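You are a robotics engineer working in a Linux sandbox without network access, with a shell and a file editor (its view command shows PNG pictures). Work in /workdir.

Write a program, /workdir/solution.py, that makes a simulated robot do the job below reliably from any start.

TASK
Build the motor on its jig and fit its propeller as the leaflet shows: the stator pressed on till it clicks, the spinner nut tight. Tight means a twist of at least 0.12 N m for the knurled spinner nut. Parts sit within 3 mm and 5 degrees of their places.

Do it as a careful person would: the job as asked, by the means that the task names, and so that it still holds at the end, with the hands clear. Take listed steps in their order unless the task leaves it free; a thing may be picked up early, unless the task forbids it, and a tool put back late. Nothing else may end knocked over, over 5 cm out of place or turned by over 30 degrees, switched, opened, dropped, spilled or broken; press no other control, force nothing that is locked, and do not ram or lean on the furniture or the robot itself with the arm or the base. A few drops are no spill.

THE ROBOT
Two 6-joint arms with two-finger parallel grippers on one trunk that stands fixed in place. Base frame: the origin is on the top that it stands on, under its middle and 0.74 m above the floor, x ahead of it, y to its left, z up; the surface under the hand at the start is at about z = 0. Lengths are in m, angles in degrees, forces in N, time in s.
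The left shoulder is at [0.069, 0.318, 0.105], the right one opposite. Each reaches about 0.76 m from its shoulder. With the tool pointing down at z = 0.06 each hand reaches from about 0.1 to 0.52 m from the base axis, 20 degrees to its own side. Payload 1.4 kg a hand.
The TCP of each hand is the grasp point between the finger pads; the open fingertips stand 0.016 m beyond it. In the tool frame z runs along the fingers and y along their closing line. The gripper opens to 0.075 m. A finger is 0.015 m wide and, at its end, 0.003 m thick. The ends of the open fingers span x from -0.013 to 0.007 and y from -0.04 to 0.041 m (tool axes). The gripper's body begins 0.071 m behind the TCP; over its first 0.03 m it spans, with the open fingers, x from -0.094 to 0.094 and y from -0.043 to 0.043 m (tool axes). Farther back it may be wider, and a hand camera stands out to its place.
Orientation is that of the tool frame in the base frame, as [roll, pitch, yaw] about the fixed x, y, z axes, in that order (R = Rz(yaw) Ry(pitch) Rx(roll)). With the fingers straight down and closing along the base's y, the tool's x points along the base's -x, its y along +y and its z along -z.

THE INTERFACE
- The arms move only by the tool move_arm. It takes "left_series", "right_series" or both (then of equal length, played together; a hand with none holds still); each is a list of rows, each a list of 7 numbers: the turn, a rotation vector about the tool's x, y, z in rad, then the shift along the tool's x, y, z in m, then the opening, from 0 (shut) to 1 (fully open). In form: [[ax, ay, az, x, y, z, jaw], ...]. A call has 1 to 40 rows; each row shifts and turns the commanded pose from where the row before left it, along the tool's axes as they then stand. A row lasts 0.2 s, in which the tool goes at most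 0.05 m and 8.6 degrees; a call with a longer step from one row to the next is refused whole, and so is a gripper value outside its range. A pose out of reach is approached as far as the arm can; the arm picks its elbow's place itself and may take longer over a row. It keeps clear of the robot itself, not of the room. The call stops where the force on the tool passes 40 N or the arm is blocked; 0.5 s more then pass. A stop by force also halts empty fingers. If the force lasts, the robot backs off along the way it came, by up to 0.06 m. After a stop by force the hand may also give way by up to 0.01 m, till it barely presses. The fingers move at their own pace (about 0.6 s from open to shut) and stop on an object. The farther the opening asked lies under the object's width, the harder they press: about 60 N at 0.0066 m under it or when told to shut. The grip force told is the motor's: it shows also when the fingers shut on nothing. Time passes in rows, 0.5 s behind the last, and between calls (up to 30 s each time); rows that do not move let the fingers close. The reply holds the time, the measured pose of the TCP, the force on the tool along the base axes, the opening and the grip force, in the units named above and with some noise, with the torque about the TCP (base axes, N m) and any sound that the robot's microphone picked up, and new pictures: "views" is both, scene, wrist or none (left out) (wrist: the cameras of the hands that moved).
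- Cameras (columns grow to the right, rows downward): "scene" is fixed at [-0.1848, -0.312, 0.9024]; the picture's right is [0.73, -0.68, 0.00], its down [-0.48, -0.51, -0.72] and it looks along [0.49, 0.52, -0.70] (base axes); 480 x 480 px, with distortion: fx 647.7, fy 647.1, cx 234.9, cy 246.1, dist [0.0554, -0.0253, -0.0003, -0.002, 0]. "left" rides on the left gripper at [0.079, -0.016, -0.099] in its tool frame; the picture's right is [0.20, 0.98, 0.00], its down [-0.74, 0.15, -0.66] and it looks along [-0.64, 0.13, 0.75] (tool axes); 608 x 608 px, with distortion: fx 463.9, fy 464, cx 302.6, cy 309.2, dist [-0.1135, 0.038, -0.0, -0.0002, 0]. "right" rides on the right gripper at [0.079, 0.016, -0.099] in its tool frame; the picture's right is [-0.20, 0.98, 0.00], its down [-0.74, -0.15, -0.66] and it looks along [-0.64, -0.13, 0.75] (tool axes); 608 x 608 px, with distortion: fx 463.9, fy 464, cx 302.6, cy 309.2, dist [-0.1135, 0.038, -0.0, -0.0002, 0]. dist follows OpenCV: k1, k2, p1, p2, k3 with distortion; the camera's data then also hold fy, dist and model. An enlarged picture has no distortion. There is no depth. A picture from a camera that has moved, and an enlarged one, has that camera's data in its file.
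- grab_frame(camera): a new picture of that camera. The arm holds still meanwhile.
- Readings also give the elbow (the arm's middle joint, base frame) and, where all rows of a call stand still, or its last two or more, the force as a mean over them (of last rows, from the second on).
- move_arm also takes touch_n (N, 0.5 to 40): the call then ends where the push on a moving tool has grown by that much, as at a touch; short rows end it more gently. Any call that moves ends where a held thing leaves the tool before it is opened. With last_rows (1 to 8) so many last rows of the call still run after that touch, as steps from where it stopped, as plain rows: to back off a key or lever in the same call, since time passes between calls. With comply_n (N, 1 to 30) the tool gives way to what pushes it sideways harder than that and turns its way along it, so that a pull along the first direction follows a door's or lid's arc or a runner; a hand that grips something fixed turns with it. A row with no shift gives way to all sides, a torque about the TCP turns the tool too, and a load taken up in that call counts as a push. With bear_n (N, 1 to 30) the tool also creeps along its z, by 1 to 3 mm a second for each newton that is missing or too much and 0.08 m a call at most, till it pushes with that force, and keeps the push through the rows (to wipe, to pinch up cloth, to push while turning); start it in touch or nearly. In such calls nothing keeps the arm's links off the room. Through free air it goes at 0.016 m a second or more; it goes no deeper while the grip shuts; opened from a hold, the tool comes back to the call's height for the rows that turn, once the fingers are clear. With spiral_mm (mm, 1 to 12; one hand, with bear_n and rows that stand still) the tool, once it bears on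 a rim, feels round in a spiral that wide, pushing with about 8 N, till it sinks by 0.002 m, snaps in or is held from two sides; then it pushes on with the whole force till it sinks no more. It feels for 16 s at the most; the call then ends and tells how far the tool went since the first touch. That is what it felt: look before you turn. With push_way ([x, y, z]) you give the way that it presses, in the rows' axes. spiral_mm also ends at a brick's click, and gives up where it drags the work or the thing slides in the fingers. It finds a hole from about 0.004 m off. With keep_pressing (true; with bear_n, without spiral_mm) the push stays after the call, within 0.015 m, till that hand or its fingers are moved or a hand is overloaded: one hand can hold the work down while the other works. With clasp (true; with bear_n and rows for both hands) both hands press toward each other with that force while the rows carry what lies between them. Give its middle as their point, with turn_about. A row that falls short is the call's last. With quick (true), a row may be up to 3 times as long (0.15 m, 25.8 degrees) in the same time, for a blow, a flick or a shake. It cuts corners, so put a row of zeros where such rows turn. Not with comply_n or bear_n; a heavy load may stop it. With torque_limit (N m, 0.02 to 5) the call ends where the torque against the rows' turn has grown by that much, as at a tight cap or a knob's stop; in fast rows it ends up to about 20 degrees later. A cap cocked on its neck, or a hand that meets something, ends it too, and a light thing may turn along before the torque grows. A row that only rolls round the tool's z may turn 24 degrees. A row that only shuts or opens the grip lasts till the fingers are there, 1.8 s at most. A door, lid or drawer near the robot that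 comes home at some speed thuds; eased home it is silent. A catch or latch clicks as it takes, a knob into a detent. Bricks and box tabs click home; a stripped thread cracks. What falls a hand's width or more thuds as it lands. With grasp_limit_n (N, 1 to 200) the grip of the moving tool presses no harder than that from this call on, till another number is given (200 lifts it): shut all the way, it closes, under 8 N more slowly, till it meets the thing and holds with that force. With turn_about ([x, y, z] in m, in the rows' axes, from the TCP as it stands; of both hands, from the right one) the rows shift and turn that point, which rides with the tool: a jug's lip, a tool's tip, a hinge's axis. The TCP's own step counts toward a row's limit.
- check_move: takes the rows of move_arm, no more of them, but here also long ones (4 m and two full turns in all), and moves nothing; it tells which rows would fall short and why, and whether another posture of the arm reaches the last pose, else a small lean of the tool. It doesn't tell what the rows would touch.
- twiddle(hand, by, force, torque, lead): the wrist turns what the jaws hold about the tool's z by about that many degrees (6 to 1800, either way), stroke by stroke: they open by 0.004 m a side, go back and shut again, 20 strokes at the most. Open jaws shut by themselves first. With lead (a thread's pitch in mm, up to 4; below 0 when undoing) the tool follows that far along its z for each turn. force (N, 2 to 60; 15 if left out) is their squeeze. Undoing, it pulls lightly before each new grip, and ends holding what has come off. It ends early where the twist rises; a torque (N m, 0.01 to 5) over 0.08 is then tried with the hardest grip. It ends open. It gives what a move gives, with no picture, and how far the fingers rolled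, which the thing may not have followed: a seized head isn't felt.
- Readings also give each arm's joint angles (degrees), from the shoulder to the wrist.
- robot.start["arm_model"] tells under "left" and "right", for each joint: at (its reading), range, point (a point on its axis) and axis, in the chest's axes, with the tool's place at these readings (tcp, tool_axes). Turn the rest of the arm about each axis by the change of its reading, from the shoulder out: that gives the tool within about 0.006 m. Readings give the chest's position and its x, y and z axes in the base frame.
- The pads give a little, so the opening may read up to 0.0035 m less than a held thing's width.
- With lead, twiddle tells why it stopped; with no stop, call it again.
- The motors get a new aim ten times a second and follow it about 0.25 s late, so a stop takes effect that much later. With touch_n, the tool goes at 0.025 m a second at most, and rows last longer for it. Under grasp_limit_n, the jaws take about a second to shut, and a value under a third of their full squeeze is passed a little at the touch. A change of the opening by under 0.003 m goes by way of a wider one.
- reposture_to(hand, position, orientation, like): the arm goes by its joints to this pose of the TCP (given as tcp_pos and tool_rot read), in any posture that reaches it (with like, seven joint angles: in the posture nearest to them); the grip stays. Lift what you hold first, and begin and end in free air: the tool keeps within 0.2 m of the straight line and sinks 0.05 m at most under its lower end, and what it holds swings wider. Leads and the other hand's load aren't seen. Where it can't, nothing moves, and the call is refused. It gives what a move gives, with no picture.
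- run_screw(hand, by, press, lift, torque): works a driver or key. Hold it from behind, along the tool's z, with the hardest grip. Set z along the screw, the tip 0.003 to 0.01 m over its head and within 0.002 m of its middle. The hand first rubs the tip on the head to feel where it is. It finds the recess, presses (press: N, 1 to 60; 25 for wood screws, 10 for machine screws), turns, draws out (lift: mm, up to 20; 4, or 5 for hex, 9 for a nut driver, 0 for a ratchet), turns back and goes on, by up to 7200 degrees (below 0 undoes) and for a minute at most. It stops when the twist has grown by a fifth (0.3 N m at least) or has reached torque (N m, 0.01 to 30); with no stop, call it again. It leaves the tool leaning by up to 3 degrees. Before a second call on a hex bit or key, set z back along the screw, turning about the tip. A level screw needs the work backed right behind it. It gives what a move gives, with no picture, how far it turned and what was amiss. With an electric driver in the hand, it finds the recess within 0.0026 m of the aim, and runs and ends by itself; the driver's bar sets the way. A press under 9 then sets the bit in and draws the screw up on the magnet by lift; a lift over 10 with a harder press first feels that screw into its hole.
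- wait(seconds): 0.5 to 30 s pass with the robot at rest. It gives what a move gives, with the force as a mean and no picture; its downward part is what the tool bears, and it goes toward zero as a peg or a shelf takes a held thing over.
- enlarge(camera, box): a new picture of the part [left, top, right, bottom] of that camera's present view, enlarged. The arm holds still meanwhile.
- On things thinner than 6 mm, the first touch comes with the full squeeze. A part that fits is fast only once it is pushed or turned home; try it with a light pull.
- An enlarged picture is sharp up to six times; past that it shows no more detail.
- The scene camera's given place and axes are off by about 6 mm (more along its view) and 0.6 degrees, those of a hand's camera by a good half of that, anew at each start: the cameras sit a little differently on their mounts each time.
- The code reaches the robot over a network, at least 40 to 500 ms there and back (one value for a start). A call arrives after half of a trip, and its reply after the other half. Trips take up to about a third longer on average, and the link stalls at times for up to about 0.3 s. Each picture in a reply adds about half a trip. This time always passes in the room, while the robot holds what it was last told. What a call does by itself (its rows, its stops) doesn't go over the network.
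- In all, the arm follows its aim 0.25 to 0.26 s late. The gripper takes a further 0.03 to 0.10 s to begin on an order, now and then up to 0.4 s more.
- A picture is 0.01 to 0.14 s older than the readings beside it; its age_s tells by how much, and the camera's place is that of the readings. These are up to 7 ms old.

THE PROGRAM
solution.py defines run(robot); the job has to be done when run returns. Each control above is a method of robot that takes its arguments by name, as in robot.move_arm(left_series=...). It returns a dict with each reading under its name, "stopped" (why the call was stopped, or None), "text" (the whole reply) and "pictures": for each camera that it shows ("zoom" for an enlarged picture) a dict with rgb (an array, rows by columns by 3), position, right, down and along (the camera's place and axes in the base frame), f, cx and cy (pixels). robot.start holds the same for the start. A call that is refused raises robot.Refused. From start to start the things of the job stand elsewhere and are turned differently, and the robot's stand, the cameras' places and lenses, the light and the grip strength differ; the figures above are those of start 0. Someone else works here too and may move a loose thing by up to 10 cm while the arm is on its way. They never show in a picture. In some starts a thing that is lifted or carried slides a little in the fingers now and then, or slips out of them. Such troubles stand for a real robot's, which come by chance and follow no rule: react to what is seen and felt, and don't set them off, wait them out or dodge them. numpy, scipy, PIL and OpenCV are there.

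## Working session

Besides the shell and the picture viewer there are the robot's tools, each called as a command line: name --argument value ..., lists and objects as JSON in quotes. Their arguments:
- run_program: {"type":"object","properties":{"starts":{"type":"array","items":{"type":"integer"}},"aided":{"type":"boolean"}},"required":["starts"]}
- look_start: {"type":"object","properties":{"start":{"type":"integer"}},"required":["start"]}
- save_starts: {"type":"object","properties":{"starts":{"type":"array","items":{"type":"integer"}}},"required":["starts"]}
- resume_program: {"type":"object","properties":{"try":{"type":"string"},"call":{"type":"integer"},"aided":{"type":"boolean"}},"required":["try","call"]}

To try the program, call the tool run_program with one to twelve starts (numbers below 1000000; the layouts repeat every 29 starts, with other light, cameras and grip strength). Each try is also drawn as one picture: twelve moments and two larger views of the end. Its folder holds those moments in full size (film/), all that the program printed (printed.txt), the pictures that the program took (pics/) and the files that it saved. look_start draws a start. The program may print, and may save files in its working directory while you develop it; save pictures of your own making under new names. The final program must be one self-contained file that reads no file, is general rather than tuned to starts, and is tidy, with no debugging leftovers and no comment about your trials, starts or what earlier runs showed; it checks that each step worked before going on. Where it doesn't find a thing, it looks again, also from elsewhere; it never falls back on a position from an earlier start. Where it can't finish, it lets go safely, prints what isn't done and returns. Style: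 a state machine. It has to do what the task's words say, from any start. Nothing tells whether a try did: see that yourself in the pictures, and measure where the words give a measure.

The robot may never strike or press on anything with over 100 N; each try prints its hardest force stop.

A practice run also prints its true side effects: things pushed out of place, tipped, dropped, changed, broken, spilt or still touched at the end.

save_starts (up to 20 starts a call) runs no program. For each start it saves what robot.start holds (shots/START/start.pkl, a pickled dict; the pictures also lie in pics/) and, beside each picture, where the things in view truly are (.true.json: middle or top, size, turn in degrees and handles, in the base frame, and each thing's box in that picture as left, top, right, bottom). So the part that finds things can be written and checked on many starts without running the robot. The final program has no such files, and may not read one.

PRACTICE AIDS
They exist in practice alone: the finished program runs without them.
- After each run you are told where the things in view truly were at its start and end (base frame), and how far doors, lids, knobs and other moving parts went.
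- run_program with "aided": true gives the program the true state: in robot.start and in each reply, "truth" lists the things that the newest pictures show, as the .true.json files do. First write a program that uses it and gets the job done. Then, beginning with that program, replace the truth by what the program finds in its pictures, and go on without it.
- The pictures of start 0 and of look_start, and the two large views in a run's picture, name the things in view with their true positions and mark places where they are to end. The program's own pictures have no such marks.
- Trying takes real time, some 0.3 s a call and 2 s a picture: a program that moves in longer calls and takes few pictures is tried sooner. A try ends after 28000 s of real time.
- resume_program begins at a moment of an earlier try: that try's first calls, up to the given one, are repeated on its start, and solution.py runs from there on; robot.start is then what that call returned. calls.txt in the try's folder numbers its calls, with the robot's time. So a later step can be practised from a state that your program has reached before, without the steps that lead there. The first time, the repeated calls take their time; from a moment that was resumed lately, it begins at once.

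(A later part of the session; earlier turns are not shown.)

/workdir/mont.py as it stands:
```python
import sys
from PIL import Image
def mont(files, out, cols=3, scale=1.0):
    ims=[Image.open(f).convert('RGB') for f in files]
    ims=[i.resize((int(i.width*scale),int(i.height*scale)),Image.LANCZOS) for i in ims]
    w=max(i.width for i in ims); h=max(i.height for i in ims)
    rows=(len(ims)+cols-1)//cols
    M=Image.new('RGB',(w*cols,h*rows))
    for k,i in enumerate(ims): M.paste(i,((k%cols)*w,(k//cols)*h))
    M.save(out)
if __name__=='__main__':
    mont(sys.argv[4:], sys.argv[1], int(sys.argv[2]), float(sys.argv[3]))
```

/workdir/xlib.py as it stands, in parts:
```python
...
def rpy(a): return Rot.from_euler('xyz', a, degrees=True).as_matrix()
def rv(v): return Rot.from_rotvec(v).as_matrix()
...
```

View /workdir/v/a.png

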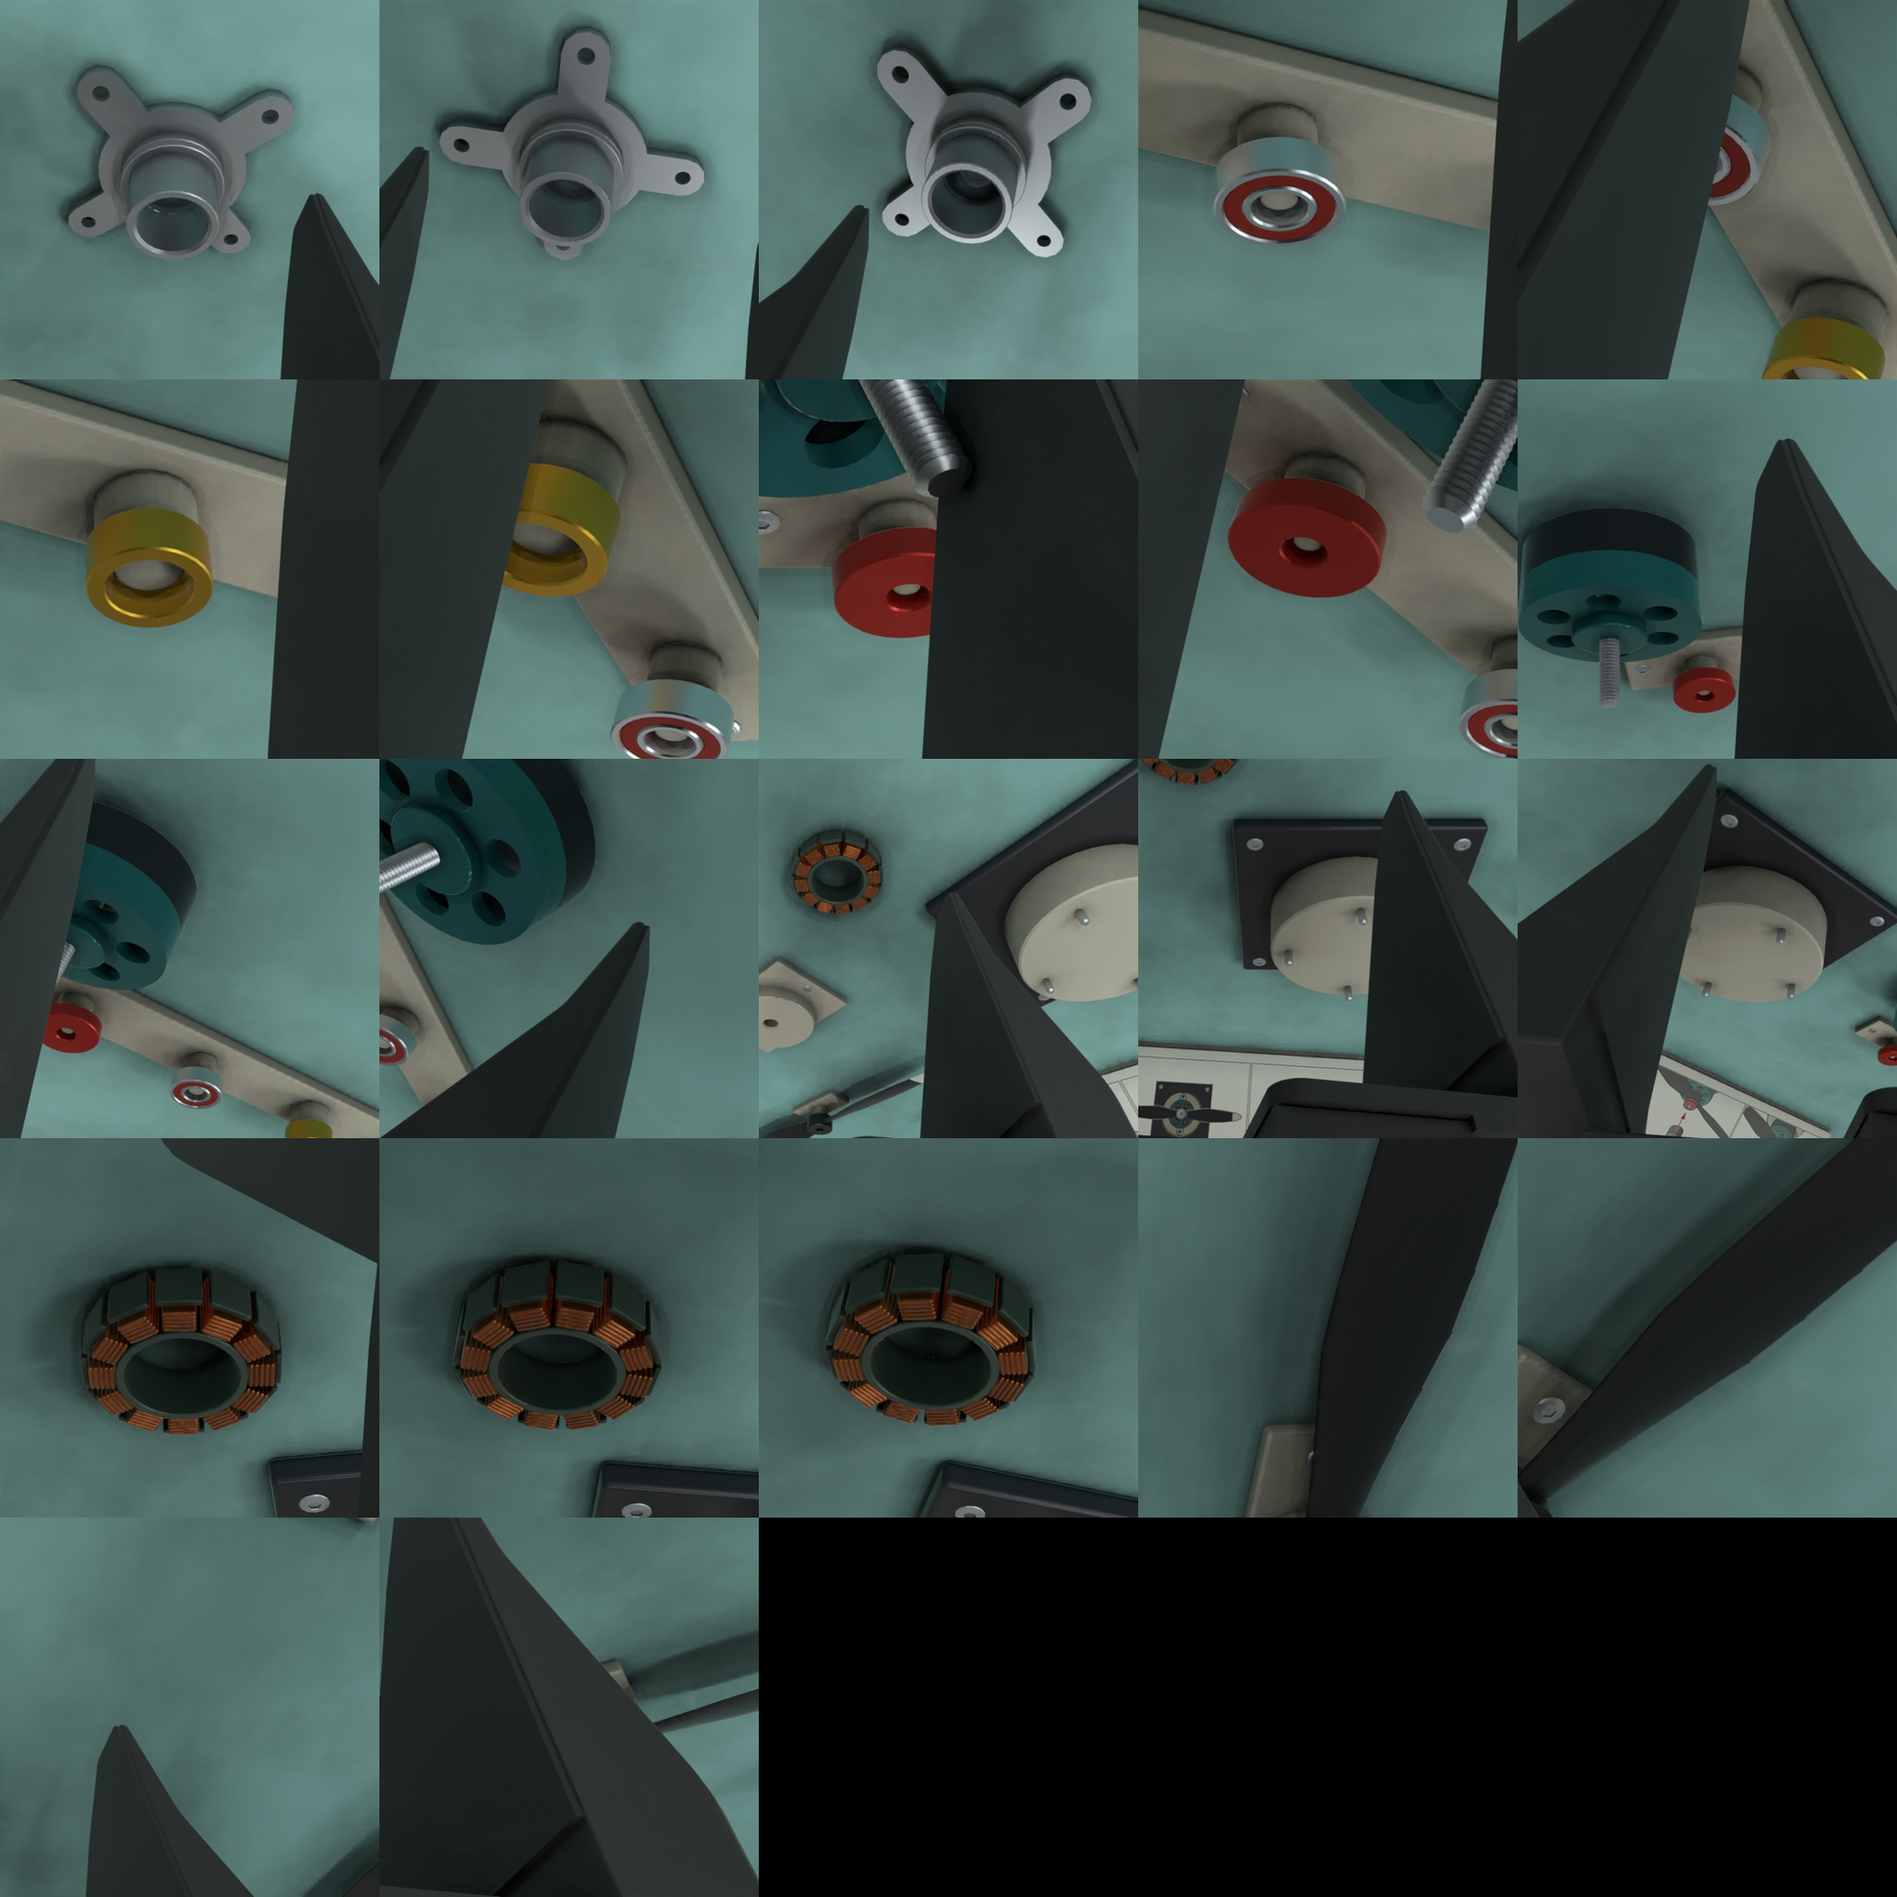

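```bash
cd /workdir && d=runs/006_start0; head -7 $d/printed.txt | cut -c1-400; head -30 $d/calls.txt | cut -c1-260
```

```text
 t 1.0 p [0.1879 0.6268 0.1542] err mm [-0.2 -1.3  1. ] deg [ 0.3 -0.2 -0. ] F [-2.7, -3.8, -3.4] w 0.075 
foot t 4.9 p [0.2587 0.676  0.0616] err mm [-47.3 -50.    1. ] deg [  0.6   0.  -17. ] F [-2.2, -3.0, -1.5] w 0.075 
foot t 8.1 p [0.2594 0.6768 0.0674] err mm [-46.6 -49.2   3.3] deg [  0.9  -0.1 -16.9] F [-3.5, -5.2, -1.5] w 0.075 
foot t 11.3 p [0.26   0.6775 0.0726] err mm [-46.  -48.5   3.2] deg [  1.3  -0.  -17. ] F [-3.6, -7.0, -1.4] w 0.075 
bearing t 18.1 p [0.2912 0.4666 0.0472] err mm [-103.8  -69.4  -29.8] deg [  0.5  -0.1 -16.7] F [-3.2, -1.7, -1.2] w 0.075 
bearing t 21.7 p [0.2918 0.4676 0.0494] err mm [-103.2  -68.4  -27.6] deg [  0.8  -0.2 -17.2] F [-3.6, -2.1, -0.8] w 0.075 
spacer t 27.3 p [0.2927 0.5056 0.0654] err mm [-102.3  -82.4   12.4] deg [ -1.5   0.4 -16.7] F [-4.3, -0.6, 24.5] w 0.075 
1 1.0 s move_arm
2 1.8 s move_arm
3 3.0 s move_arm
4 4.0 s move_arm
5 4.9 s move_arm
6 5.0 s grab_frame
7 5.2 s enlarge
8 7.2 s move_arm
9 8.1 s move_arm
10 8.2 s grab_frame
11 8.4 s enlarge
12 10.4 s move_arm
13 11.3 s move_arm
14 11.4 s grab_frame
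15 11.6 s enlarge
16 12.7 s move_arm
17 16.3 s move_arm
18 17.3 s move_arm
19 18.1 s move_arm
20 18.2 s grab_frame
21 18.4 s enlarge
22 20.9 s move_arm
23 21.7 s move_arm
24 21.8 s grab_frame
25 22.0 s enlarge
26 23.1 s move_arm
27 25.5 s move_arm
28 26.5 s move_arm
29 27.3 s move_arm
30 27.4 s grab_frame
```

```bash
cd /workdir && d=runs/006_start0/pics; python3 mont.py v/a.png 3 1.0 $d/128_left.png $d/131_left.png $d/134_left.png $d/129_zoom.png $d/132_zoom.png $d/135_zoom.png
```

```text
(no output)
```

View /workdir/v/a.png

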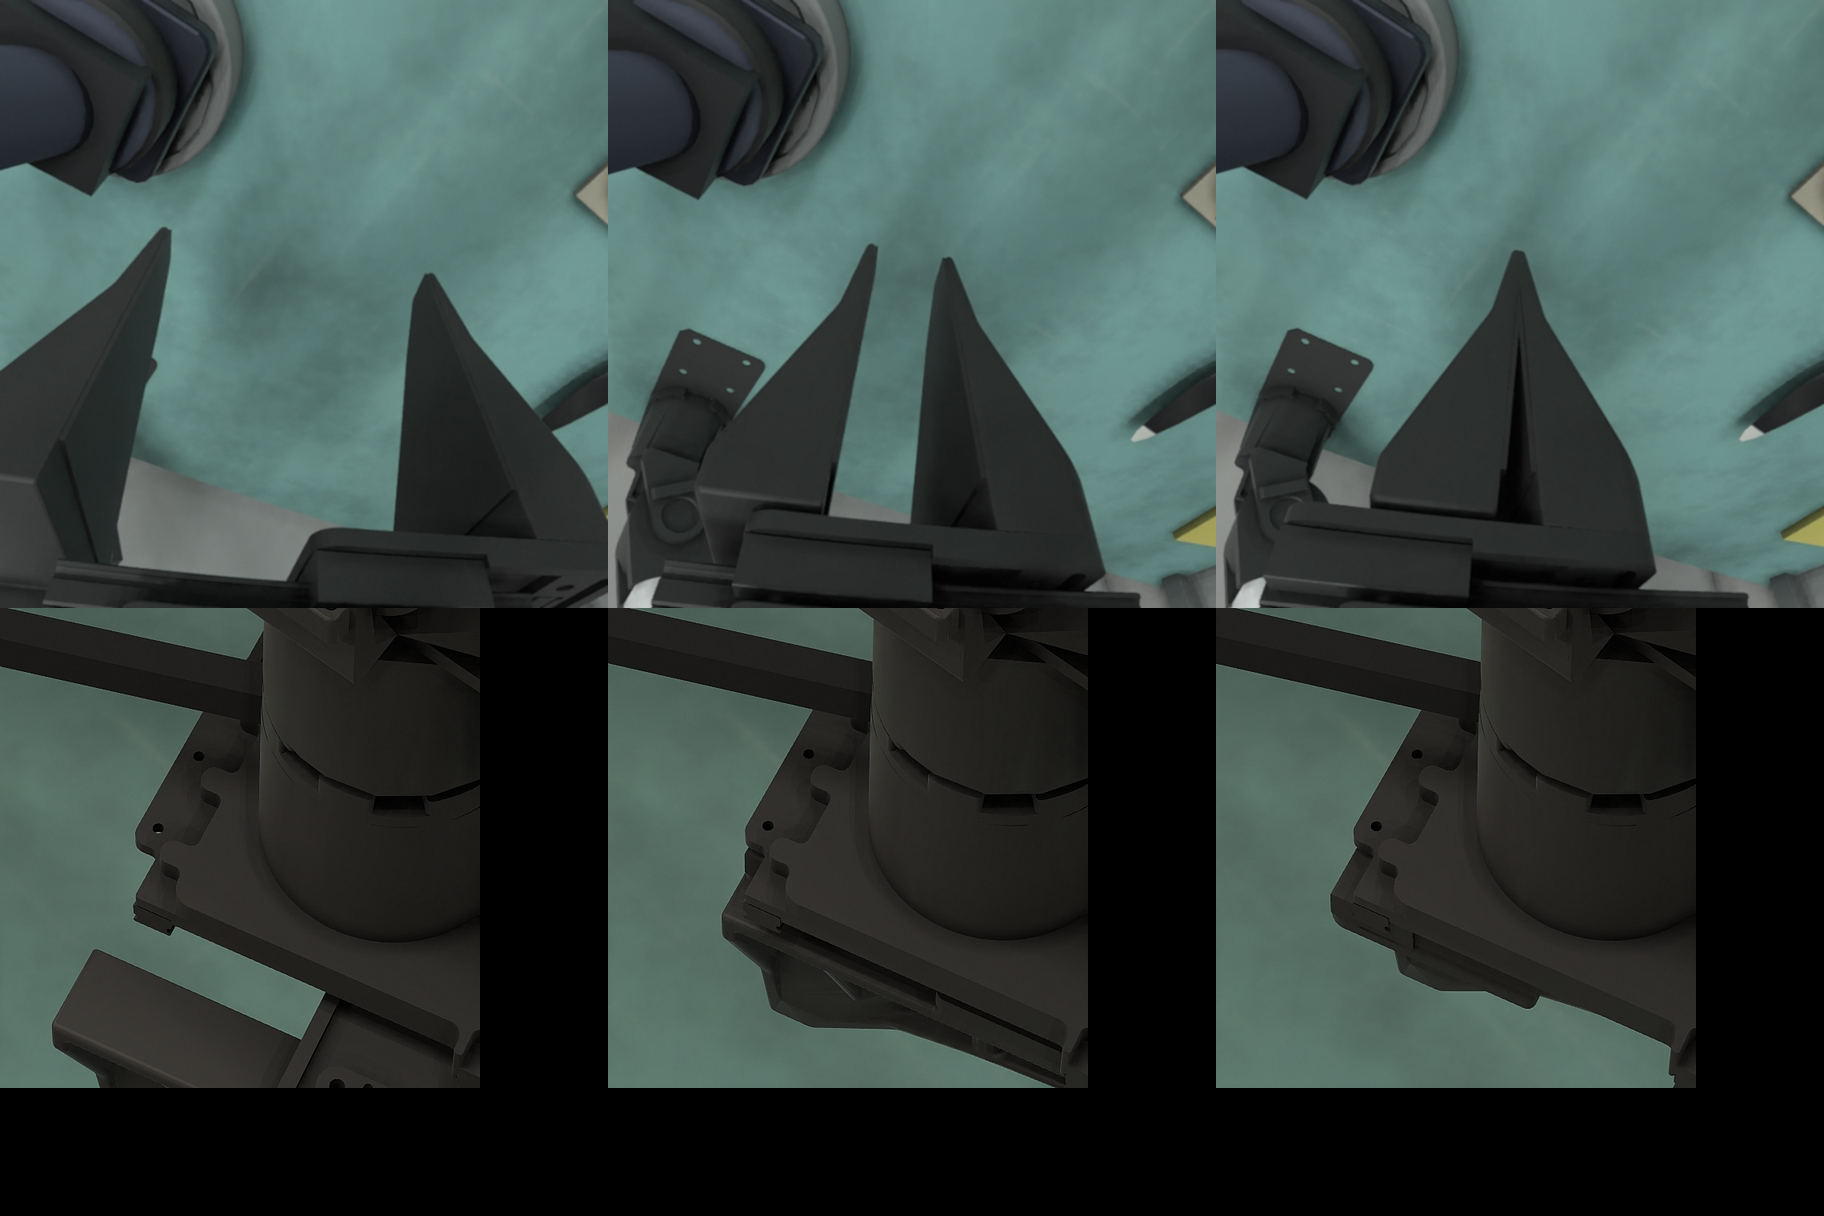

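```bash
cd /workdir && cat > kin_test.py <<'EOF'
import pickle, numpy as np
from xlib import *
for s in (0,1,13):
  d=pickle.load(open(f'shots/{s}/start.pkl','rb'))
  for h in('left','right'):
    m=d['arm_model'][h]; P=np.array(m['point']); A=np.array(m['axis']); q=np.radians(m['at'])
    # bring the arm to q=(0,0,0,90,0,90,0)
    q0=np.radians([0,0,0,90,0,90,0]); T=np.eye(4); out=[]
    for i in range(7):
        out.append((T[:3,:3]@P[i]+T[:3,3],T[:3,:3]@A[i]))
        R=rv(A[i]*(q0[i]-q[i])); S=np.eye(4); S[:3,:3]=R; S[:3,3]=P[i]-R@P[i]; T=T@S
    if s==0:
        for o in out: print(h,o[0],o[1])
    print(h,'tcp',T[:3,:3]@m['tcp']+T[:3,3],(T[:3,:3]@np.array(m['tool_axes']).T).ravel())
    p=d['pictures'][h]; R=rpy(d[h+'_tool_rot']); print('  cam',R.T@(p['position']-d[h+'_tcp_pos']),(R.T@np.stack([p['right'],p['down'],p['along']],1)).T.ravel())
EOF
python3 kin_test.py
```

```text
left [ 0.06    0.3    -0.0409] [ 0.  0. -1.]
left [0.08 0.3  0.  ] [-0.0001  1.      0.    ]
left [0.08 0.3  0.  ] [0. 0. 0.]
left [0.08   0.2999 0.264 ] [-0.0001  1.     -0.    ]
left [0.325 0.3   0.324] [-0.0001  1.     -0.    ]
left [0.3989 0.3001 0.3635] [-0. -0.  1.]
left [0.4343 0.3    0.324 ] [-1.     -0.0001 -0.0001]
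left tcp [0.5653 0.3    0.28  ] [ 0.     -0.      1.     -0.0001  1.      0.0001 -1.     -0.0001  0.0001]
  cam [ 0.0795 -0.0166 -0.0994] [ 0.2031  0.9791  0.0003 -0.739   0.1536 -0.656  -0.6423  0.133   0.7547]
right [ 0.06   -0.3    -0.0409] [0. 0. 1.]
right [ 0.08   -0.2999  0.    ] [0. 1. 0.]
right [ 0.08   -0.2999  0.    ] [0. 0. 0.]
right [ 0.08  -0.3    0.264] [0. 1. 0.]
right [ 0.325  -0.2999  0.3241] [0. 1. 0.]
right [ 0.3991 -0.3     0.3635] [ 0.0001 -0.     -1.    ]
right [ 0.4344 -0.3     0.3241] [ 1. -0.  0.]
right tcp [ 0.5654 -0.3     0.2801] [ 0.      0.      1.      0.0001  1.     -0.     -1.      0.0001  0.    ]
  cam [ 0.0783  0.0158 -0.0997] [-0.2037  0.979  -0.0001 -0.7393 -0.1539 -0.6555 -0.6418 -0.1334  0.7551]
left tcp [0.5653 0.3001 0.28  ] [ 0.     -0.0001  1.     -0.0001  1.      0.0001 -1.     -0.0001 -0.    ]
  cam [ 0.0788 -0.0161 -0.0995] [ 0.2046  0.9788  0.0001 -0.7384  0.1544 -0.6565 -0.6427  0.1344  0.7543]
right tcp [ 0.5653 -0.3     0.2801] [ 0.      0.      1.      0.0002  1.     -0.     -1.      0.0001  0.0001]
  cam [ 0.0797  0.0165 -0.0993] [-0.2016  0.9794  0.0003 -0.7389 -0.152  -0.6563 -0.6429 -0.1325  0.7544]
left tcp [0.5652 0.3    0.2801] [ 0.0001 -0.      1.      0.      1.      0.0001 -1.      0.      0.0001]
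  cam [ 0.0789 -0.0162 -0.0996] [ 0.2043  0.979   0.0008 -0.7384  0.1547 -0.6565 -0.6427  0.1336  0.7543]
right tcp [ 0.5653 -0.3001  0.28  ] [ 0.0001  0.0001  1.      0.      1.     -0.0001 -1.      0.0001  0.    ]
  cam [ 0.0792  0.017  -0.0997] [-0.2026  0.9793 -0.0008 -0.7393 -0.1534 -0.6557 -0.6422 -0.1322  0.7551]
```

```bash
cd /workdir && mkdir -p src && cat > src/a_geom.py <<'EOF'
import cv2
import numpy as np
from scipy.spatial.transform import Rotation

MM = 1e-3
DEG = np.pi / 180
UP = np.array([0.0, 0.0, 1.0])


# ---------------------------------------------------------------- rigid poses

def pose(position=(0, 0, 0), rotation=None):
    out = np.eye(4)
    out[:3, 3] = position
    if rotation is not None:
        out[:3, :3] = rotation
    return out


def spin(vector):
    return cv2.Rodrigues(np.asarray(vector, float))[0]


def spin_vector(rotation):
    return Rotation.from_matrix(rotation).as_rotvec()


def upright(x, y, z, yaw=0.0):
    return pose((x, y, z), spin(UP * yaw))


def inverse(frame):
    return pose(-frame[:3, :3].T @ frame[:3, 3], frame[:3, :3].T)


def carry(frame, points):
    return np.asarray(points, float) @ frame[:3, :3].T + frame[:3, 3]


def shifted(frame, offset):
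    return pose(frame[:3, 3] + offset, frame[:3, :3])


def unit(vector):
    return vector / (np.linalg.norm(vector, axis=-1, keepdims=True) + 1e-12)


def turn_between(a, b):
    axis = np.cross(a, b)
    return spin(unit(axis) * np.arctan2(np.linalg.norm(axis), np.dot(a, b)))


def wrap(angle, period=2 * np.pi):
    return (angle + period / 2) % period - period / 2


def heading(frame):
    return np.arctan2(frame[1, 0], frame[0, 0])


def fingers_down(yaw, lean=0.0):
    """Tool axes with the camera facing along yaw and the fingers leaning that way."""
    return spin(UP * yaw) @ spin((0, -lean, 0)) @ np.diag([-1.0, 1.0, -1.0])


# ---------------------------------------------------------------- kinematics

UPPER_ARM, FOREARM, FOREARM_BEND = 0.264, 0.25224, 13.76 * DEG
SHOULDER_OUT, WRIST_LINK, HAND_LENGTH, FINGER_OFFSET = 0.02, 0.074, 0.1663, 0.044
JOINT_LOW = np.array([-148, -88, 2, -88, -88, -118]) * DEG
JOINT_HIGH = np.array([148, 118, 150, 88, 88, 118]) * DEG


def to_polar(base, tool):
    """Azimuth, radius and height of the wrist about the arm's base; pitch, swing and roll."""
    x, z = tool[:3, 0], tool[:3, 2]
    wrist = tool[:3, 3] - FINGER_OFFSET * x - HAND_LENGTH * z - base
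    azimuth = np.arctan2(wrist[1], wrist[0])
    out = np.array([np.cos(azimuth), np.sin(azimuth), 0.0])
    swing = np.arcsin(np.clip(z[1] * out[0] - z[0] * out[1], -1, 1))
    pitch = np.arctan2(z @ out, z[2]) % (2 * np.pi)
    rest = np.cos(pitch) * out - np.sin(pitch) * UP
    roll = np.arctan2(np.linalg.det([z, rest, x]), x @ rest)
    return np.array([azimuth, np.hypot(wrist[0], wrist[1]), wrist[2], pitch, swing, roll])


def from_polar(base, polar):
    azimuth, radius, height, pitch, swing, roll = polar
    axes = spin(UP * azimuth) @ spin((0, pitch, 0)) @ spin((-swing, 0, 0)) @ spin(UP * roll)
    wrist = base + (radius * np.cos(azimuth), radius * np.sin(azimuth), height)
    return pose(wrist + FINGER_OFFSET * axes[:, 0] + HAND_LENGTH * axes[:, 2], axes)


def polar_joints(polar):
    """Joint angles of a polar pose, and how much farther the arm could stretch."""
    azimuth, radius, height, pitch, swing, roll = polar
    out = radius - SHOULDER_OUT - WRIST_LINK * np.sin(pitch)
    up = height - WRIST_LINK * np.cos(pitch)
    span = np.hypot(out, up)
    bend = np.arccos(np.clip((span ** 2 - UPPER_ARM ** 2 - FOREARM ** 2) / (2 * UPPER_ARM * FOREARM), -1, 1))
    shoulder = np.arctan2(out, up) - np.arctan2(FOREARM * np.sin(bend), UPPER_ARM + FOREARM * np.cos(bend))
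    elbow = bend + FOREARM_BEND
    return np.array([azimuth, shoulder, elbow, pitch - shoulder - elbow, swing, roll]), UPPER_ARM + FOREARM - span


def joints_polar(joints):
    azimuth, shoulder, elbow, wrist, swing, roll = joints
    forearm, pitch = shoulder + elbow - FOREARM_BEND, shoulder + elbow + wrist
    radius = SHOULDER_OUT + UPPER_ARM * np.sin(shoulder) + FOREARM * np.sin(forearm) + WRIST_LINK * np.sin(pitch)
    height = UPPER_ARM * np.cos(shoulder) + FOREARM * np.cos(forearm) + WRIST_LINK * np.cos(pitch)
    return np.array([azimuth, radius, height, pitch, swing, roll])


def polar_slack(polar):
    """Room to the nearest limit, counted in degrees or in millimetres of stretch."""
    joints, stretch = polar_joints(polar + (0, 0, 0.012, 0, 0, 0))
    return min(np.min(joints - JOINT_LOW) / DEG, np.min(JOINT_HIGH - joints) / DEG, stretch / MM)

EOF
cat > xl.py <<'EOF'

import pickle
np.set_printoptions(precision=4, suppress=True, linewidth=200)
BASE={'left':np.array([0.06,0.3,0.105]),'right':np.array([0.06,-0.3,0.105])}
def read_pose(r,h): return pose(r[h+'_tcp_pos'],Rotation.from_euler('xyz',r[h+'_tool_rot'],degrees=True).as_matrix())
def proj(pic,P):
    d=np.asarray(P)-pic['position']; z=d@pic['along']; u=(d@pic['right'])/z; v=(d@pic['down'])/z
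    k=pic.get('dist'); s=1
    if k is not None: r2=u*u+v*v; s=1+k[0]*r2+k[1]*r2*r2
    return np.stack([pic['cx']+pic['f']*u*s,pic['cy']+pic.get('fy',pic['f'])*v*s],-1),z
def zbox(uv,half,size=608):
    half=min(max(half,size/12+1),size/2)
    c=np.clip(uv,half,size-half); return [c[0]-half,c[1]-half,c[0]+half,c[1]+half]
class X:
    def __init__(s, robot):
        s.robot=robot; s.r=robot.start; s.log=[]; s.jaw={'left':1.0,'right':1.0}
    def T(s,h): return read_pose(s.r,h)
    def play(s,h,path,still=0,**kw):
        rows=[]; a=s.T(h)
        for b in path:
            d=inverse(a)@b; rows.append([*map(float,spin_vector(d[:3,:3])),*map(float,d[:3,3]),s.jaw[h]]); a=b
        rows+=[[0,0,0,0,0,0,s.jaw[h]]]*still
        for i in range(0,len(rows),40):
            s.r=s.robot.move_arm(**{h+'_series':rows[i:i+40]},**kw)
            if s.r['stopped']: print('STOP',s.r['stopped']); break
        return s.r
    def go(s,h,T,step=0.035,n=None,**kw):
        a=to_polar(BASE[h],s.T(h)); b=to_polar(BASE[h],T)
        if polar_slack(b)<1: print('UNREACHABLE',T[:3,3],polar_slack(b)); return None
        fine=[from_polar(BASE[h],a+(b-a)*t) for t in np.linspace(0,1,11)]
        L=max(max(np.linalg.norm((inverse(p)@q)[:3,3])/step,np.linalg.norm(spin_vector(p[:3,:3].T@q[:3,:3]))/(7*DEG)) for p,q in zip(fine,fine[1:]))*10
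        n=n or int(np.ceil(L))
        return s.play(h,[from_polar(BASE[h],a+(b-a)*t) for t in np.linspace(0,1,n+1)[1:]],**kw)
    def settle(s,h,T,**kw):
        if s.go(h,T,**kw) is None: return False
        s.go(h,T); return True
    def grip(s,h,w,**kw):
        s.jaw[h]=w/0.075; return s.play(h,[],still=1,**kw)
    def show(s,h,tag='',T=None):
        A=s.T(h); e=''
        if T is not None: e=f'err {np.round((A-T)[:3,3]*1e3,1)} {np.round(spin_vector(A[:3,:3]@T[:3,:3].T)/DEG,1)}'
        print(tag,'t',s.r['t'],'p',A[:3,3],e,'F',s.r[h+'_contact_force'],'w',s.r[h+'_grip_width'],s.r['stopped'] or '')
    def keep(s,tag,h,r):
        s.log.append(dict(tag=tag,hand=h,state={k:v for k,v in s.r.items() if k not in('pictures','text')},pics=r['pictures'],truth=r.get('truth')))
    def grab(s,cam,tag=''):
        r=s.robot.grab_frame(camera=cam); s.keep(tag,cam,r); return r['pictures'][cam]
    def zoom(s,cam,box,tag=''):
        r=s.robot.enlarge(camera=cam,box=[int(b) for b in box]); s.keep(tag,cam,r); return r['pictures']['zoom']
    def save(s): pickle.dump(s.log,open('log.pkl','wb'))
EOF
cat > t1.py <<'EOF'
exec(open('src/a_geom.py').read()); exec(open('xl.py').read())
for s in (0,1,13):
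  d=pickle.load(open(f'shots/{s}/start.pkl','rb'))
  for h in BASE:
    T=read_pose(d,h); p=to_polar(BASE[h],T); q,st=polar_joints(p)
    print(h,np.round(q/DEG,1),d[h+'_joint angles'],np.abs(from_polar(BASE[h],joints_polar(q))-T).max(),polar_slack(p))
for z in (0.03,0.07,0.1,0.13,0.16,0.2):
  for lean in (0,10,20):
    ok=[r for r in np.arange(0.05,0.7,0.005) if polar_slack(to_polar(BASE['left'],pose((0.06+r,0.3,z),fingers_down(0,lean*DEG))))>3]
    print(z,lean,(round(min(ok),3),round(max(ok),3)) if ok else None,end=' | ')
  print()
EOF
python3 t1.py
```

```text
left [62.1 21.7 81.4 76.7  0.5 61.9] [-62.2, 21.7, 0.0, 81.5, 76.7, 90.4, -61.9] 3.3306690738754696e-16 8.537967832672033
right [ 0.5 26.2 73.5 82.   0.2  0.7] [0.4, 26.2, 0.0, 73.5, 82.0, 89.7, 0.7] 2.914335439641036e-16 3.1318584277745813
left [-0.4 25.1 78.3 77.2 -0.4 -0.5] [0.4, 25.1, 0.0, 78.3, 77.1, 89.6, 0.6] 8.743006318923108e-16 8.080965575992822
right [ 0.5 26.1 73.5 81.9 -0.5  0.3] [0.5, 26.1, 0.0, 73.5, 81.9, 90.5, 0.3] 2.220446049250313e-16 3.252196978841295
left [-0.5 25.4 75.2 80.1 -0.3 -0.6] [0.4, 25.4, 0.0, 75.3, 80.1, 89.7, 0.6] 3.0878077872387166e-16 5.052082132583717
right [ 0.7 -9.6 74.1 87.   0.1  0.8] [0.6, -9.6, 0.0, 74.0, 87.1, 89.9, 0.8] 1.1102230246251565e-16 -2.230656106874639
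0.03 0 (np.float64(0.08), np.float64(0.445)) | 0.03 10 (np.float64(0.115), np.float64(0.495)) | 0.03 20 (np.float64(0.165), np.float64(0.54)) | 
0.07 0 (np.float64(0.05), np.float64(0.415)) | 0.07 10 (np.float64(0.05), np.float64(0.48)) | 0.07 20 (np.float64(0.05), np.float64(0.525)) | 
0.1 0 (np.float64(0.065), np.float64(0.385)) | 0.1 10 (np.float64(0.06), np.float64(0.455)) | 0.1 20 (np.float64(0.055), np.float64(0.51)) | 
0.13 0 (np.float64(0.115), np.float64(0.335)) | 0.13 10 (np.float64(0.09), np.float64(0.425)) | 0.13 20 (np.float64(0.07), np.float64(0.49)) | 
0.16 0 None | 0.16 10 (np.float64(0.13), np.float64(0.385)) | 0.16 20 (np.float64(0.1), np.float64(0.465)) | 
0.2 0 None | 0.2 10 None | 0.2 20 (np.float64(0.15), np.float64(0.415)) | 
```

```bash
cd /workdir && cat > e3.py <<'EOF'
def run(robot):
    x=X(robot)
    T={t['name'].split()[-1]:np.array(t['centre']) for t in robot.start['truth']}
    jig=T['propeller']+[-0.05,0.25,0.015]; T['jig']=jig
    def near(c): return min(BASE,key=lambda h:np.linalg.norm((c-BASE[h])[:2]))
    def azim(h,c): return np.arctan2(*(c-BASE[h])[1::-1])
    def high(h,c):
        a=azim(h,c); r=min(np.linalg.norm((c-BASE[h])[:2]),0.36)
        x.go(h,pose((BASE[h][0]+r*np.cos(a),BASE[h][1]+r*np.sin(a),0.15),fingers_down(a,10*DEG)))
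    for h in BASE:
        high(h,x.T(h)[:3,3])
        for w in (0.075,0.04,0.02,0.0):
            x.grip(h,w); pic=x.grab(h,f'tips')
            for sg in ((-1,1) if w>0.03 else (0,)):
                uv,d=proj(pic,carry(x.T(h),[-0.003,sg*w/2,0.008]))
                if w in(0.075,0.0): x.zoom(h,zbox(uv,55),'tipzoom')
        x.grip(h,0.075)
    h=near(jig); high(h,jig); a=azim(h,jig)
    for yaw,lean,back,z in [(0,0,0,.085),(30,0,0,.085),(60,0,0,.085),(90,0,0,.085),(45,0,0,.085),(0,0,0,.085),(-30,0,0,.085),(-60,0,0,.085),(-90,0,0,.085),(-45,0,0,.085),(0,0,0,.085),(0,15,0,.085),(0,15,-.04,.14),(0,-15,.02,.085),(0,0,-.04,.12),(40,15,0,.1),(-40,15,0,.1)]:
        yaw=a+yaw*DEG
        G=pose((jig[0]-back*np.cos(yaw),jig[1]-back*np.sin(yaw),z),fingers_down(yaw,lean*DEG))
        if x.settle(h,G): x.show(h,'jig',G); x.grab(h,'jig')
    high(h,jig)
    plan=[('foot',0.045,0.06),('bearing',0.016,0.045),('spacer',0.016,0.045),('washer',0.016,0.045),('bell',0.04,0.085),('stator',0.03,0.045),('nut',0.02,0.055),('propeller',0.025,0.05)]
    for name,rad,z in plan:
        c=T[name]; h=near(c); a=azim(h,c); high(h,c)
        for yaw,lean in((-50,0),(0,10),(50,0)):
            G=pose((*c[:2],z+0.03),fingers_down(a+yaw*DEG,lean*DEG))
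            if x.go(h,G) is None: continue
            G=pose((*c[:2],z),G[:3,:3])
            x.settle(h,G); x.show(h,name,G)
            pic=x.grab(h,name); uv,d=proj(pic,c)
            x.zoom(h,zbox(uv,rad/d*464+20),name)
            x.go(h,shifted(G,UP*0.03))
        high(h,c); high(h,BASE[h]+[0.3,0,0])
    x.save()
EOF
cat src/a_geom.py xl.py e3.py > solution.py
```

```text
(no output)
```

run_program --starts '[0,2]' --aided true

```text
start 0: the program ran to its end; ended at 218 s after 223 calls; force stops 0; side effects: none; picture: runs/007_start0/film.png
truly, at the start (base frame, m): motor foot middle [0.279, 0.699, 0.014], turned 156.0 degrees; ball bearing middle [0.368, 0.613, 0.017], turned -90.0 degrees; ball bearing middle [0.368, 0.509, 0.017], turned -90.0 degrees; brass spacer middle [0.368, 0.561, 0.018], turned -90.0 degrees; rotor bell middle [0.292, 0.454, 0.027], turned -116.0 degrees; black propeller middle [0.388, 0.03, 0.019], turned -90.0 degrees; red washer middle [0.368, 0.457, 0.017], turned -90.0 degrees; copper wound stator middle [0.218, 0.225, 0.007], turned -7.0 degrees; knurled spinner nut middle [0.467, 0.105, 0.013], turned 108.0 degrees; sticky notes middle [0.658, -0.17, 0.005], turned -78.0 degrees; ear defenders middle [0.618, 0.78, 0.041], turned -70.0 degrees
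truly, at the end (base frame, m): ball bearing middle [0.368, 0.613, 0.017], turned -90.0 degrees; ball bearing middle [0.368, 0.509, 0.017], turned -90.0 degrees; brass spacer middle [0.368, 0.561, 0.018], turned -90.0 degrees; rotor bell middle [0.292, 0.454, 0.027], turned -116.0 degrees; black propeller middle [0.388, 0.03, 0.019], turned -90.0 degrees; red washer middle [0.368, 0.457, 0.017], turned -90.0 degrees; copper wound stator middle [0.218, 0.225, 0.007], turned -7.0 degrees; knurled spinner nut middle [0.467, 0.105, 0.013], turned 108.0 degrees; leaflet middle [0.615, 0.332, 0.133], turned -96.0 degrees; sticky notes middle [0.658, -0.17, 0.005], turned -78.0 degrees
1.2  0.  -0.8] [ 0.1 -0.1  0.1] F [-0.3, 0.9, -0.8] w 0.0752 
jig t 66.0 p [0.3378 0.2808 0.1009] err [-0.2  0.8  0.9] [ 0.1 -0.2  0.2] F [-3.0, -1.2, -2.2] w 0.0752 
UNREACHABLE [0.279 0.699 0.09 ] -15.295877340666092
foot t 74.2 p [0.2792 0.6984 0.0558] err [ 0.2 -0.6 -4.2] [-0.3  0.3  0.2] F [2.7, 6.9, 1.9] w 0.0752 
UNREACHABLE [0.279 0.699 0.09 ] -15.295877340666117
bearing t 85.7 p [0.3683 0.508  0.0437] err [ 0.3 -1.  -1.3] [-0.   0.2 -0.3] F [2.2, 0.8, 0.9] w 0.0752 
bearing t 90.7 p [0.3673 0.5084 0.0454] err [-0.7 -0.6  0.4] [ 0.  -0.2  0.2] F [-2.1, -1.5, 0.4] w 0.0752 
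bearing t 95.9 p [0.3685 0.5105 0.0454] err [0.5 1.5 0.4] [ 0.2 -0.2  0.1] F [0.0, -0.7, 1.1] w 0.0752 
spacer t 107.4 p [0.3687 0.5599 0.0427] err [ 0.7 -1.1 -2.3] [-0.3  0.4 -0.2] F [-2.4, -1.5, 0.0] w 0.0752 
spacer t 112.4 p [0.3672 0.5609 0.0463] err [-0.8 -0.1  1.3] [ 0.2 -0.1  0. ] F [-1.6, -1.7, -0.7] w 0.0752 
spacer t 117.8 p [0.368  0.5614 0.0451] err [0.  0.4 0.1] [-0.   0.   0.2] F [2.6, 2.2, 1.3] w 0.0752 
washer t 129.0 p [0.368  0.4568 0.0438] err [ 0.  -0.2 -1.2] [-0.3  0.1 -0.3] F [-0.7, -0.8, 0.5] w 0.0752 
washer t 134.0 p [0.3678 0.4574 0.0453] err [-0.2  0.4  0.3] [ 0.1 -0.   0.1] F [2.2, -1.3, -0.4] w 0.0752 
washer t 139.2 p [0.367  0.4561 0.0432] err [-1.  -0.9 -1.8] [-0.3  0.1  0.1] F [0.6, 0.5, 1.3] w 0.0752 
bell t 150.0 p [0.2916 0.4541 0.0845] err [-0.4  0.1 -0.5] [ 0.1 -0.1 -0.2] F [-0.1, -0.5, 0.2] w 0.0752 
bell t 155.0 p [0.2909 0.4532 0.0837] err [-1.1 -0.8 -1.3] [-0.1 -0.1  0.3] F [-1.6, -2.3, -0.5] w 0.0752 
bell t 160.2 p [0.2927 0.454  0.085 ] err [0.7 0.  0. ] [ 0.1 -0.   0.2] F [0.7, 0.9, 1.0] w 0.0752 
stator t 171.2 p [0.2181 0.225  0.0434] err [ 0.1  0.  -1.6] [ 0.1  0.  -0.2] F [0.0, -0.4, 0.1] w 0.0752 
stator t 176.2 p [0.2176 0.2254 0.0538] err [-0.4  0.4  8.8] [-0.1 -0.4  0.1] F [0.6, -1.4, 1.3] w 0.0752 
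stator t 181.3 p [0.2183 0.2245 0.0451] err [ 0.3 -0.5  0.1] [0.  0.4 0.4] F [-0.9, 0.7, 0.6] w 0.0752 
UNREACHABLE [0.467 0.105 0.085] -13.261482207339963
nut t 191.5 p [0.4671 0.1057 0.0522] err [ 0.1  0.7 -2.8] [0.4 0.4 0. ] F [6.2, -2.7, 2.8] w 0.0752 
UNREACHABLE [0.467 0.105 0.085] -13.261482207339963
propeller t 201.8 p [0.3866 0.0311 0.047 ] err [-1.4  1.1 -3. ] [ 0.5  0.5 -0.2] F [-3.0, 3.7, -0.4] w 0.0752 
propeller t 206.8 p [0.3886 0.0296 0.0523] err [ 0.6 -0.4  2.3] [-0.3 -0.4 -0. ] F [3.1, -3.0, 1.4] w 0.0752 
propeller t 212.1 p [0.3876 0.0298 0.0492] err [-0.4 -0.2 -0.8] [0.3 0.1 0.1] F [-5.2, 3.0, -0.3] w 0.0752

start 2: the program ran to its end; ended at 281 s after 229 calls; force stops 0; side effects: none; picture: runs/007_start2/film.png
truly, at the start (base frame, m): motor foot middle [0.174, 0.05, 0.014], turned 108.0 degrees; ball bearing middle [0.368, 0.263, 0.017], turned -90.0 degrees; ball bearing middle [0.368, 0.159, 0.017], turned -90.0 degrees; brass spacer middle [0.368, 0.211, 0.018], turned -90.0 degrees; rotor bell middle [0.507, -0.257, 0.027], turned -1.0 degrees; black propeller middle [0.388, -0.32, 0.019], turned -90.0 degrees; red washer middle [0.368, 0.107, 0.017], turned -90.0 degrees; copper wound stator middle [0.347, 0.054, 0.007], turned -103.0 degrees; knurled spinner nut middle [0.249, -0.153, 0.013], turned 36.0 degrees; ear defenders middle [0.618, 0.43, 0.041], turned -70.0 degrees; leaflet middle [0.604, 0.068, 0.133], turned -101.0 degrees
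truly, at the end (base frame, m): motor foot middle [0.174, 0.05, 0.014], turned 108.0 degrees; ball bearing middle [0.368, 0.263, 0.017], turned -90.0 degrees; ball bearing middle [0.368, 0.159, 0.017], turned -90.0 degrees; brass spacer middle [0.368, 0.211, 0.018], turned -90.0 degrees; rotor bell middle [0.507, -0.257, 0.027], turned -1.0 degrees; black propeller middle [0.388, -0.32, 0.019], turned -90.0 degrees; red washer middle [0.368, 0.107, 0.017], turned -90.0 degrees; copper wound stator middle [0.347, 0.054, 0.007], turned -103.0 degrees; ear defenders middle [0.618, 0.43, 0.041], turned -70.0 degrees; leaflet middle [0.604, 0.068, 0.133], turned -101.0 degrees; sticky notes middle [0.658, -0.52, 0.005], turned -78.0 degrees
[-0.1 -0.3 -0.1] F [-0.5, -1.1, -1.4] w 0.0749 
foot t 88.6 p [0.1738 0.0496 0.0604] err [-0.2 -0.4  0.4] [ 0.1 -0.   0.1] F [0.2, -0.7, 1.0] w 0.0753 
foot t 95.6 p [0.1741 0.0514 0.0575] err [ 0.1  1.4 -2.5] [0.3 0.  0.3] F [-0.9, 0.7, 0.1] w 0.0753 
foot t 102.3 p [0.1747 0.0477 0.0711] err [ 0.7 -2.3 11.1] [-0.4  0.  -0.2] F [0.1, 0.6, 1.5] w 0.0753 
bearing t 116.2 p [0.3673 0.1592 0.0437] err [-0.7  0.2 -1.3] [-0.1  0.2 -0.1] F [-1.2, 0.9, 0.0] w 0.0753 
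bearing t 123.2 p [0.3678 0.1587 0.0446] err [-0.2 -0.3 -0.4] [-0.   0.   0.1] F [-0.7, 0.1, 1.4] w 0.0753 
bearing t 130.1 p [0.3685 0.1593 0.0441] err [ 0.5  0.3 -0.9] [0.  0.  0.1] F [0.2, -1.2, 1.0] w 0.0753 
spacer t 142.9 p [0.3665 0.2117 0.0427] err [-1.5  0.7 -2.3] [ 0.3  0.6 -0.2] F [0.7, 0.1, 0.2] w 0.0753 
spacer t 149.8 p [0.3666 0.2115 0.042 ] err [-1.4  0.5 -3. ] [0.2 0.5 0.2] F [-0.4, 0.0, 0.3] w 0.0753 
spacer t 156.6 p [0.3673 0.2113 0.043 ] err [-0.7  0.3 -2. ] [-0.   0.2  0.2] F [2.5, -1.1, 1.5] w 0.0753 
washer t 169.8 p [0.3672 0.1068 0.042 ] err [-0.8 -0.2 -3. ] [ 0.2  0.2 -0. ] F [1.6, -0.9, 0.2] w 0.0753 
washer t 176.7 p [0.3686 0.106  0.0471] err [ 0.6 -1.   2.1] [-0.4 -0.7 -0. ] F [-1.2, 1.0, 0.8] w 0.0753 
washer t 183.4 p [0.3684 0.1075 0.0449] err [ 0.4  0.5 -0.1] [0.1 0.  0.2] F [0.9, -0.5, 1.0] w 0.0753 
UNREACHABLE [ 0.507 -0.257  0.115] -18.011267945503217
bell t 196.1 p [ 0.5054 -0.2565  0.0789] err [-1.6  0.5 -6.1] [-0.   1.1  0. ] F [3.8, 1.1, 1.3] w 0.0749 
UNREACHABLE [ 0.507 -0.257  0.115] -18.011267945503217
stator t 208.2 p [0.3473 0.0547 0.0436] err [ 0.3  0.7 -1.4] [ 0.2 -0.  -0.2] F [2.3, -1.7, 0.7] w 0.0753 
stator t 214.9 p [0.3488 0.0539 0.0478] err [ 1.8 -0.1  2.8] [-0.5 -0.7  0.2] F [-2.3, 1.4, 1.6] w 0.0753 
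stator t 221.6 p [0.3468 0.0544 0.0454] err [-0.2  0.4  0.4] [-0.1 -0.   0. ] F [0.4, -1.1, 1.0] w 0.0753 
nut t 235.2 p [ 0.2493 -0.153   0.0536] err [ 0.3  0.  -1.4] [-0.2  0.1 -0.3] F [0.5, 1.6, 0.1] w 0.0749 
nut t 241.9 p [ 0.2478 -0.1532  0.0537] err [-1.2 -0.2 -1.3] [0.  0.1 0. ] F [-1.1, -1.1, 0.8] w 0.0749 
nut t 248.7 p [ 0.2494 -0.1528  0.0553] err [0.4 0.2 0.3] [-0.1  0.1  0.3] F [0.5, 0.2, 1.5] w 0.0749 
propeller t 261.5 p [ 0.3891 -0.32    0.051 ] err [1.1 0.  1. ] [-0.  -0.3 -0. ] F [0.3, -0.8, 1.2] w 0.0749 
propeller t 268.3 p [ 0.3868 -0.3196  0.0481] err [-1.2  0.4 -1.9] [0.  0.2 0.1] F [-2.6, -1.0, 1.2] w 0.0749 
propeller t 275.3 p [ 0.388  -0.3203  0.0501] err [ 0.  -0.3  0.1] [ 0.1  0.1 -0.1] F [-3.8, 0.0, -0.2] w 0.0749
```

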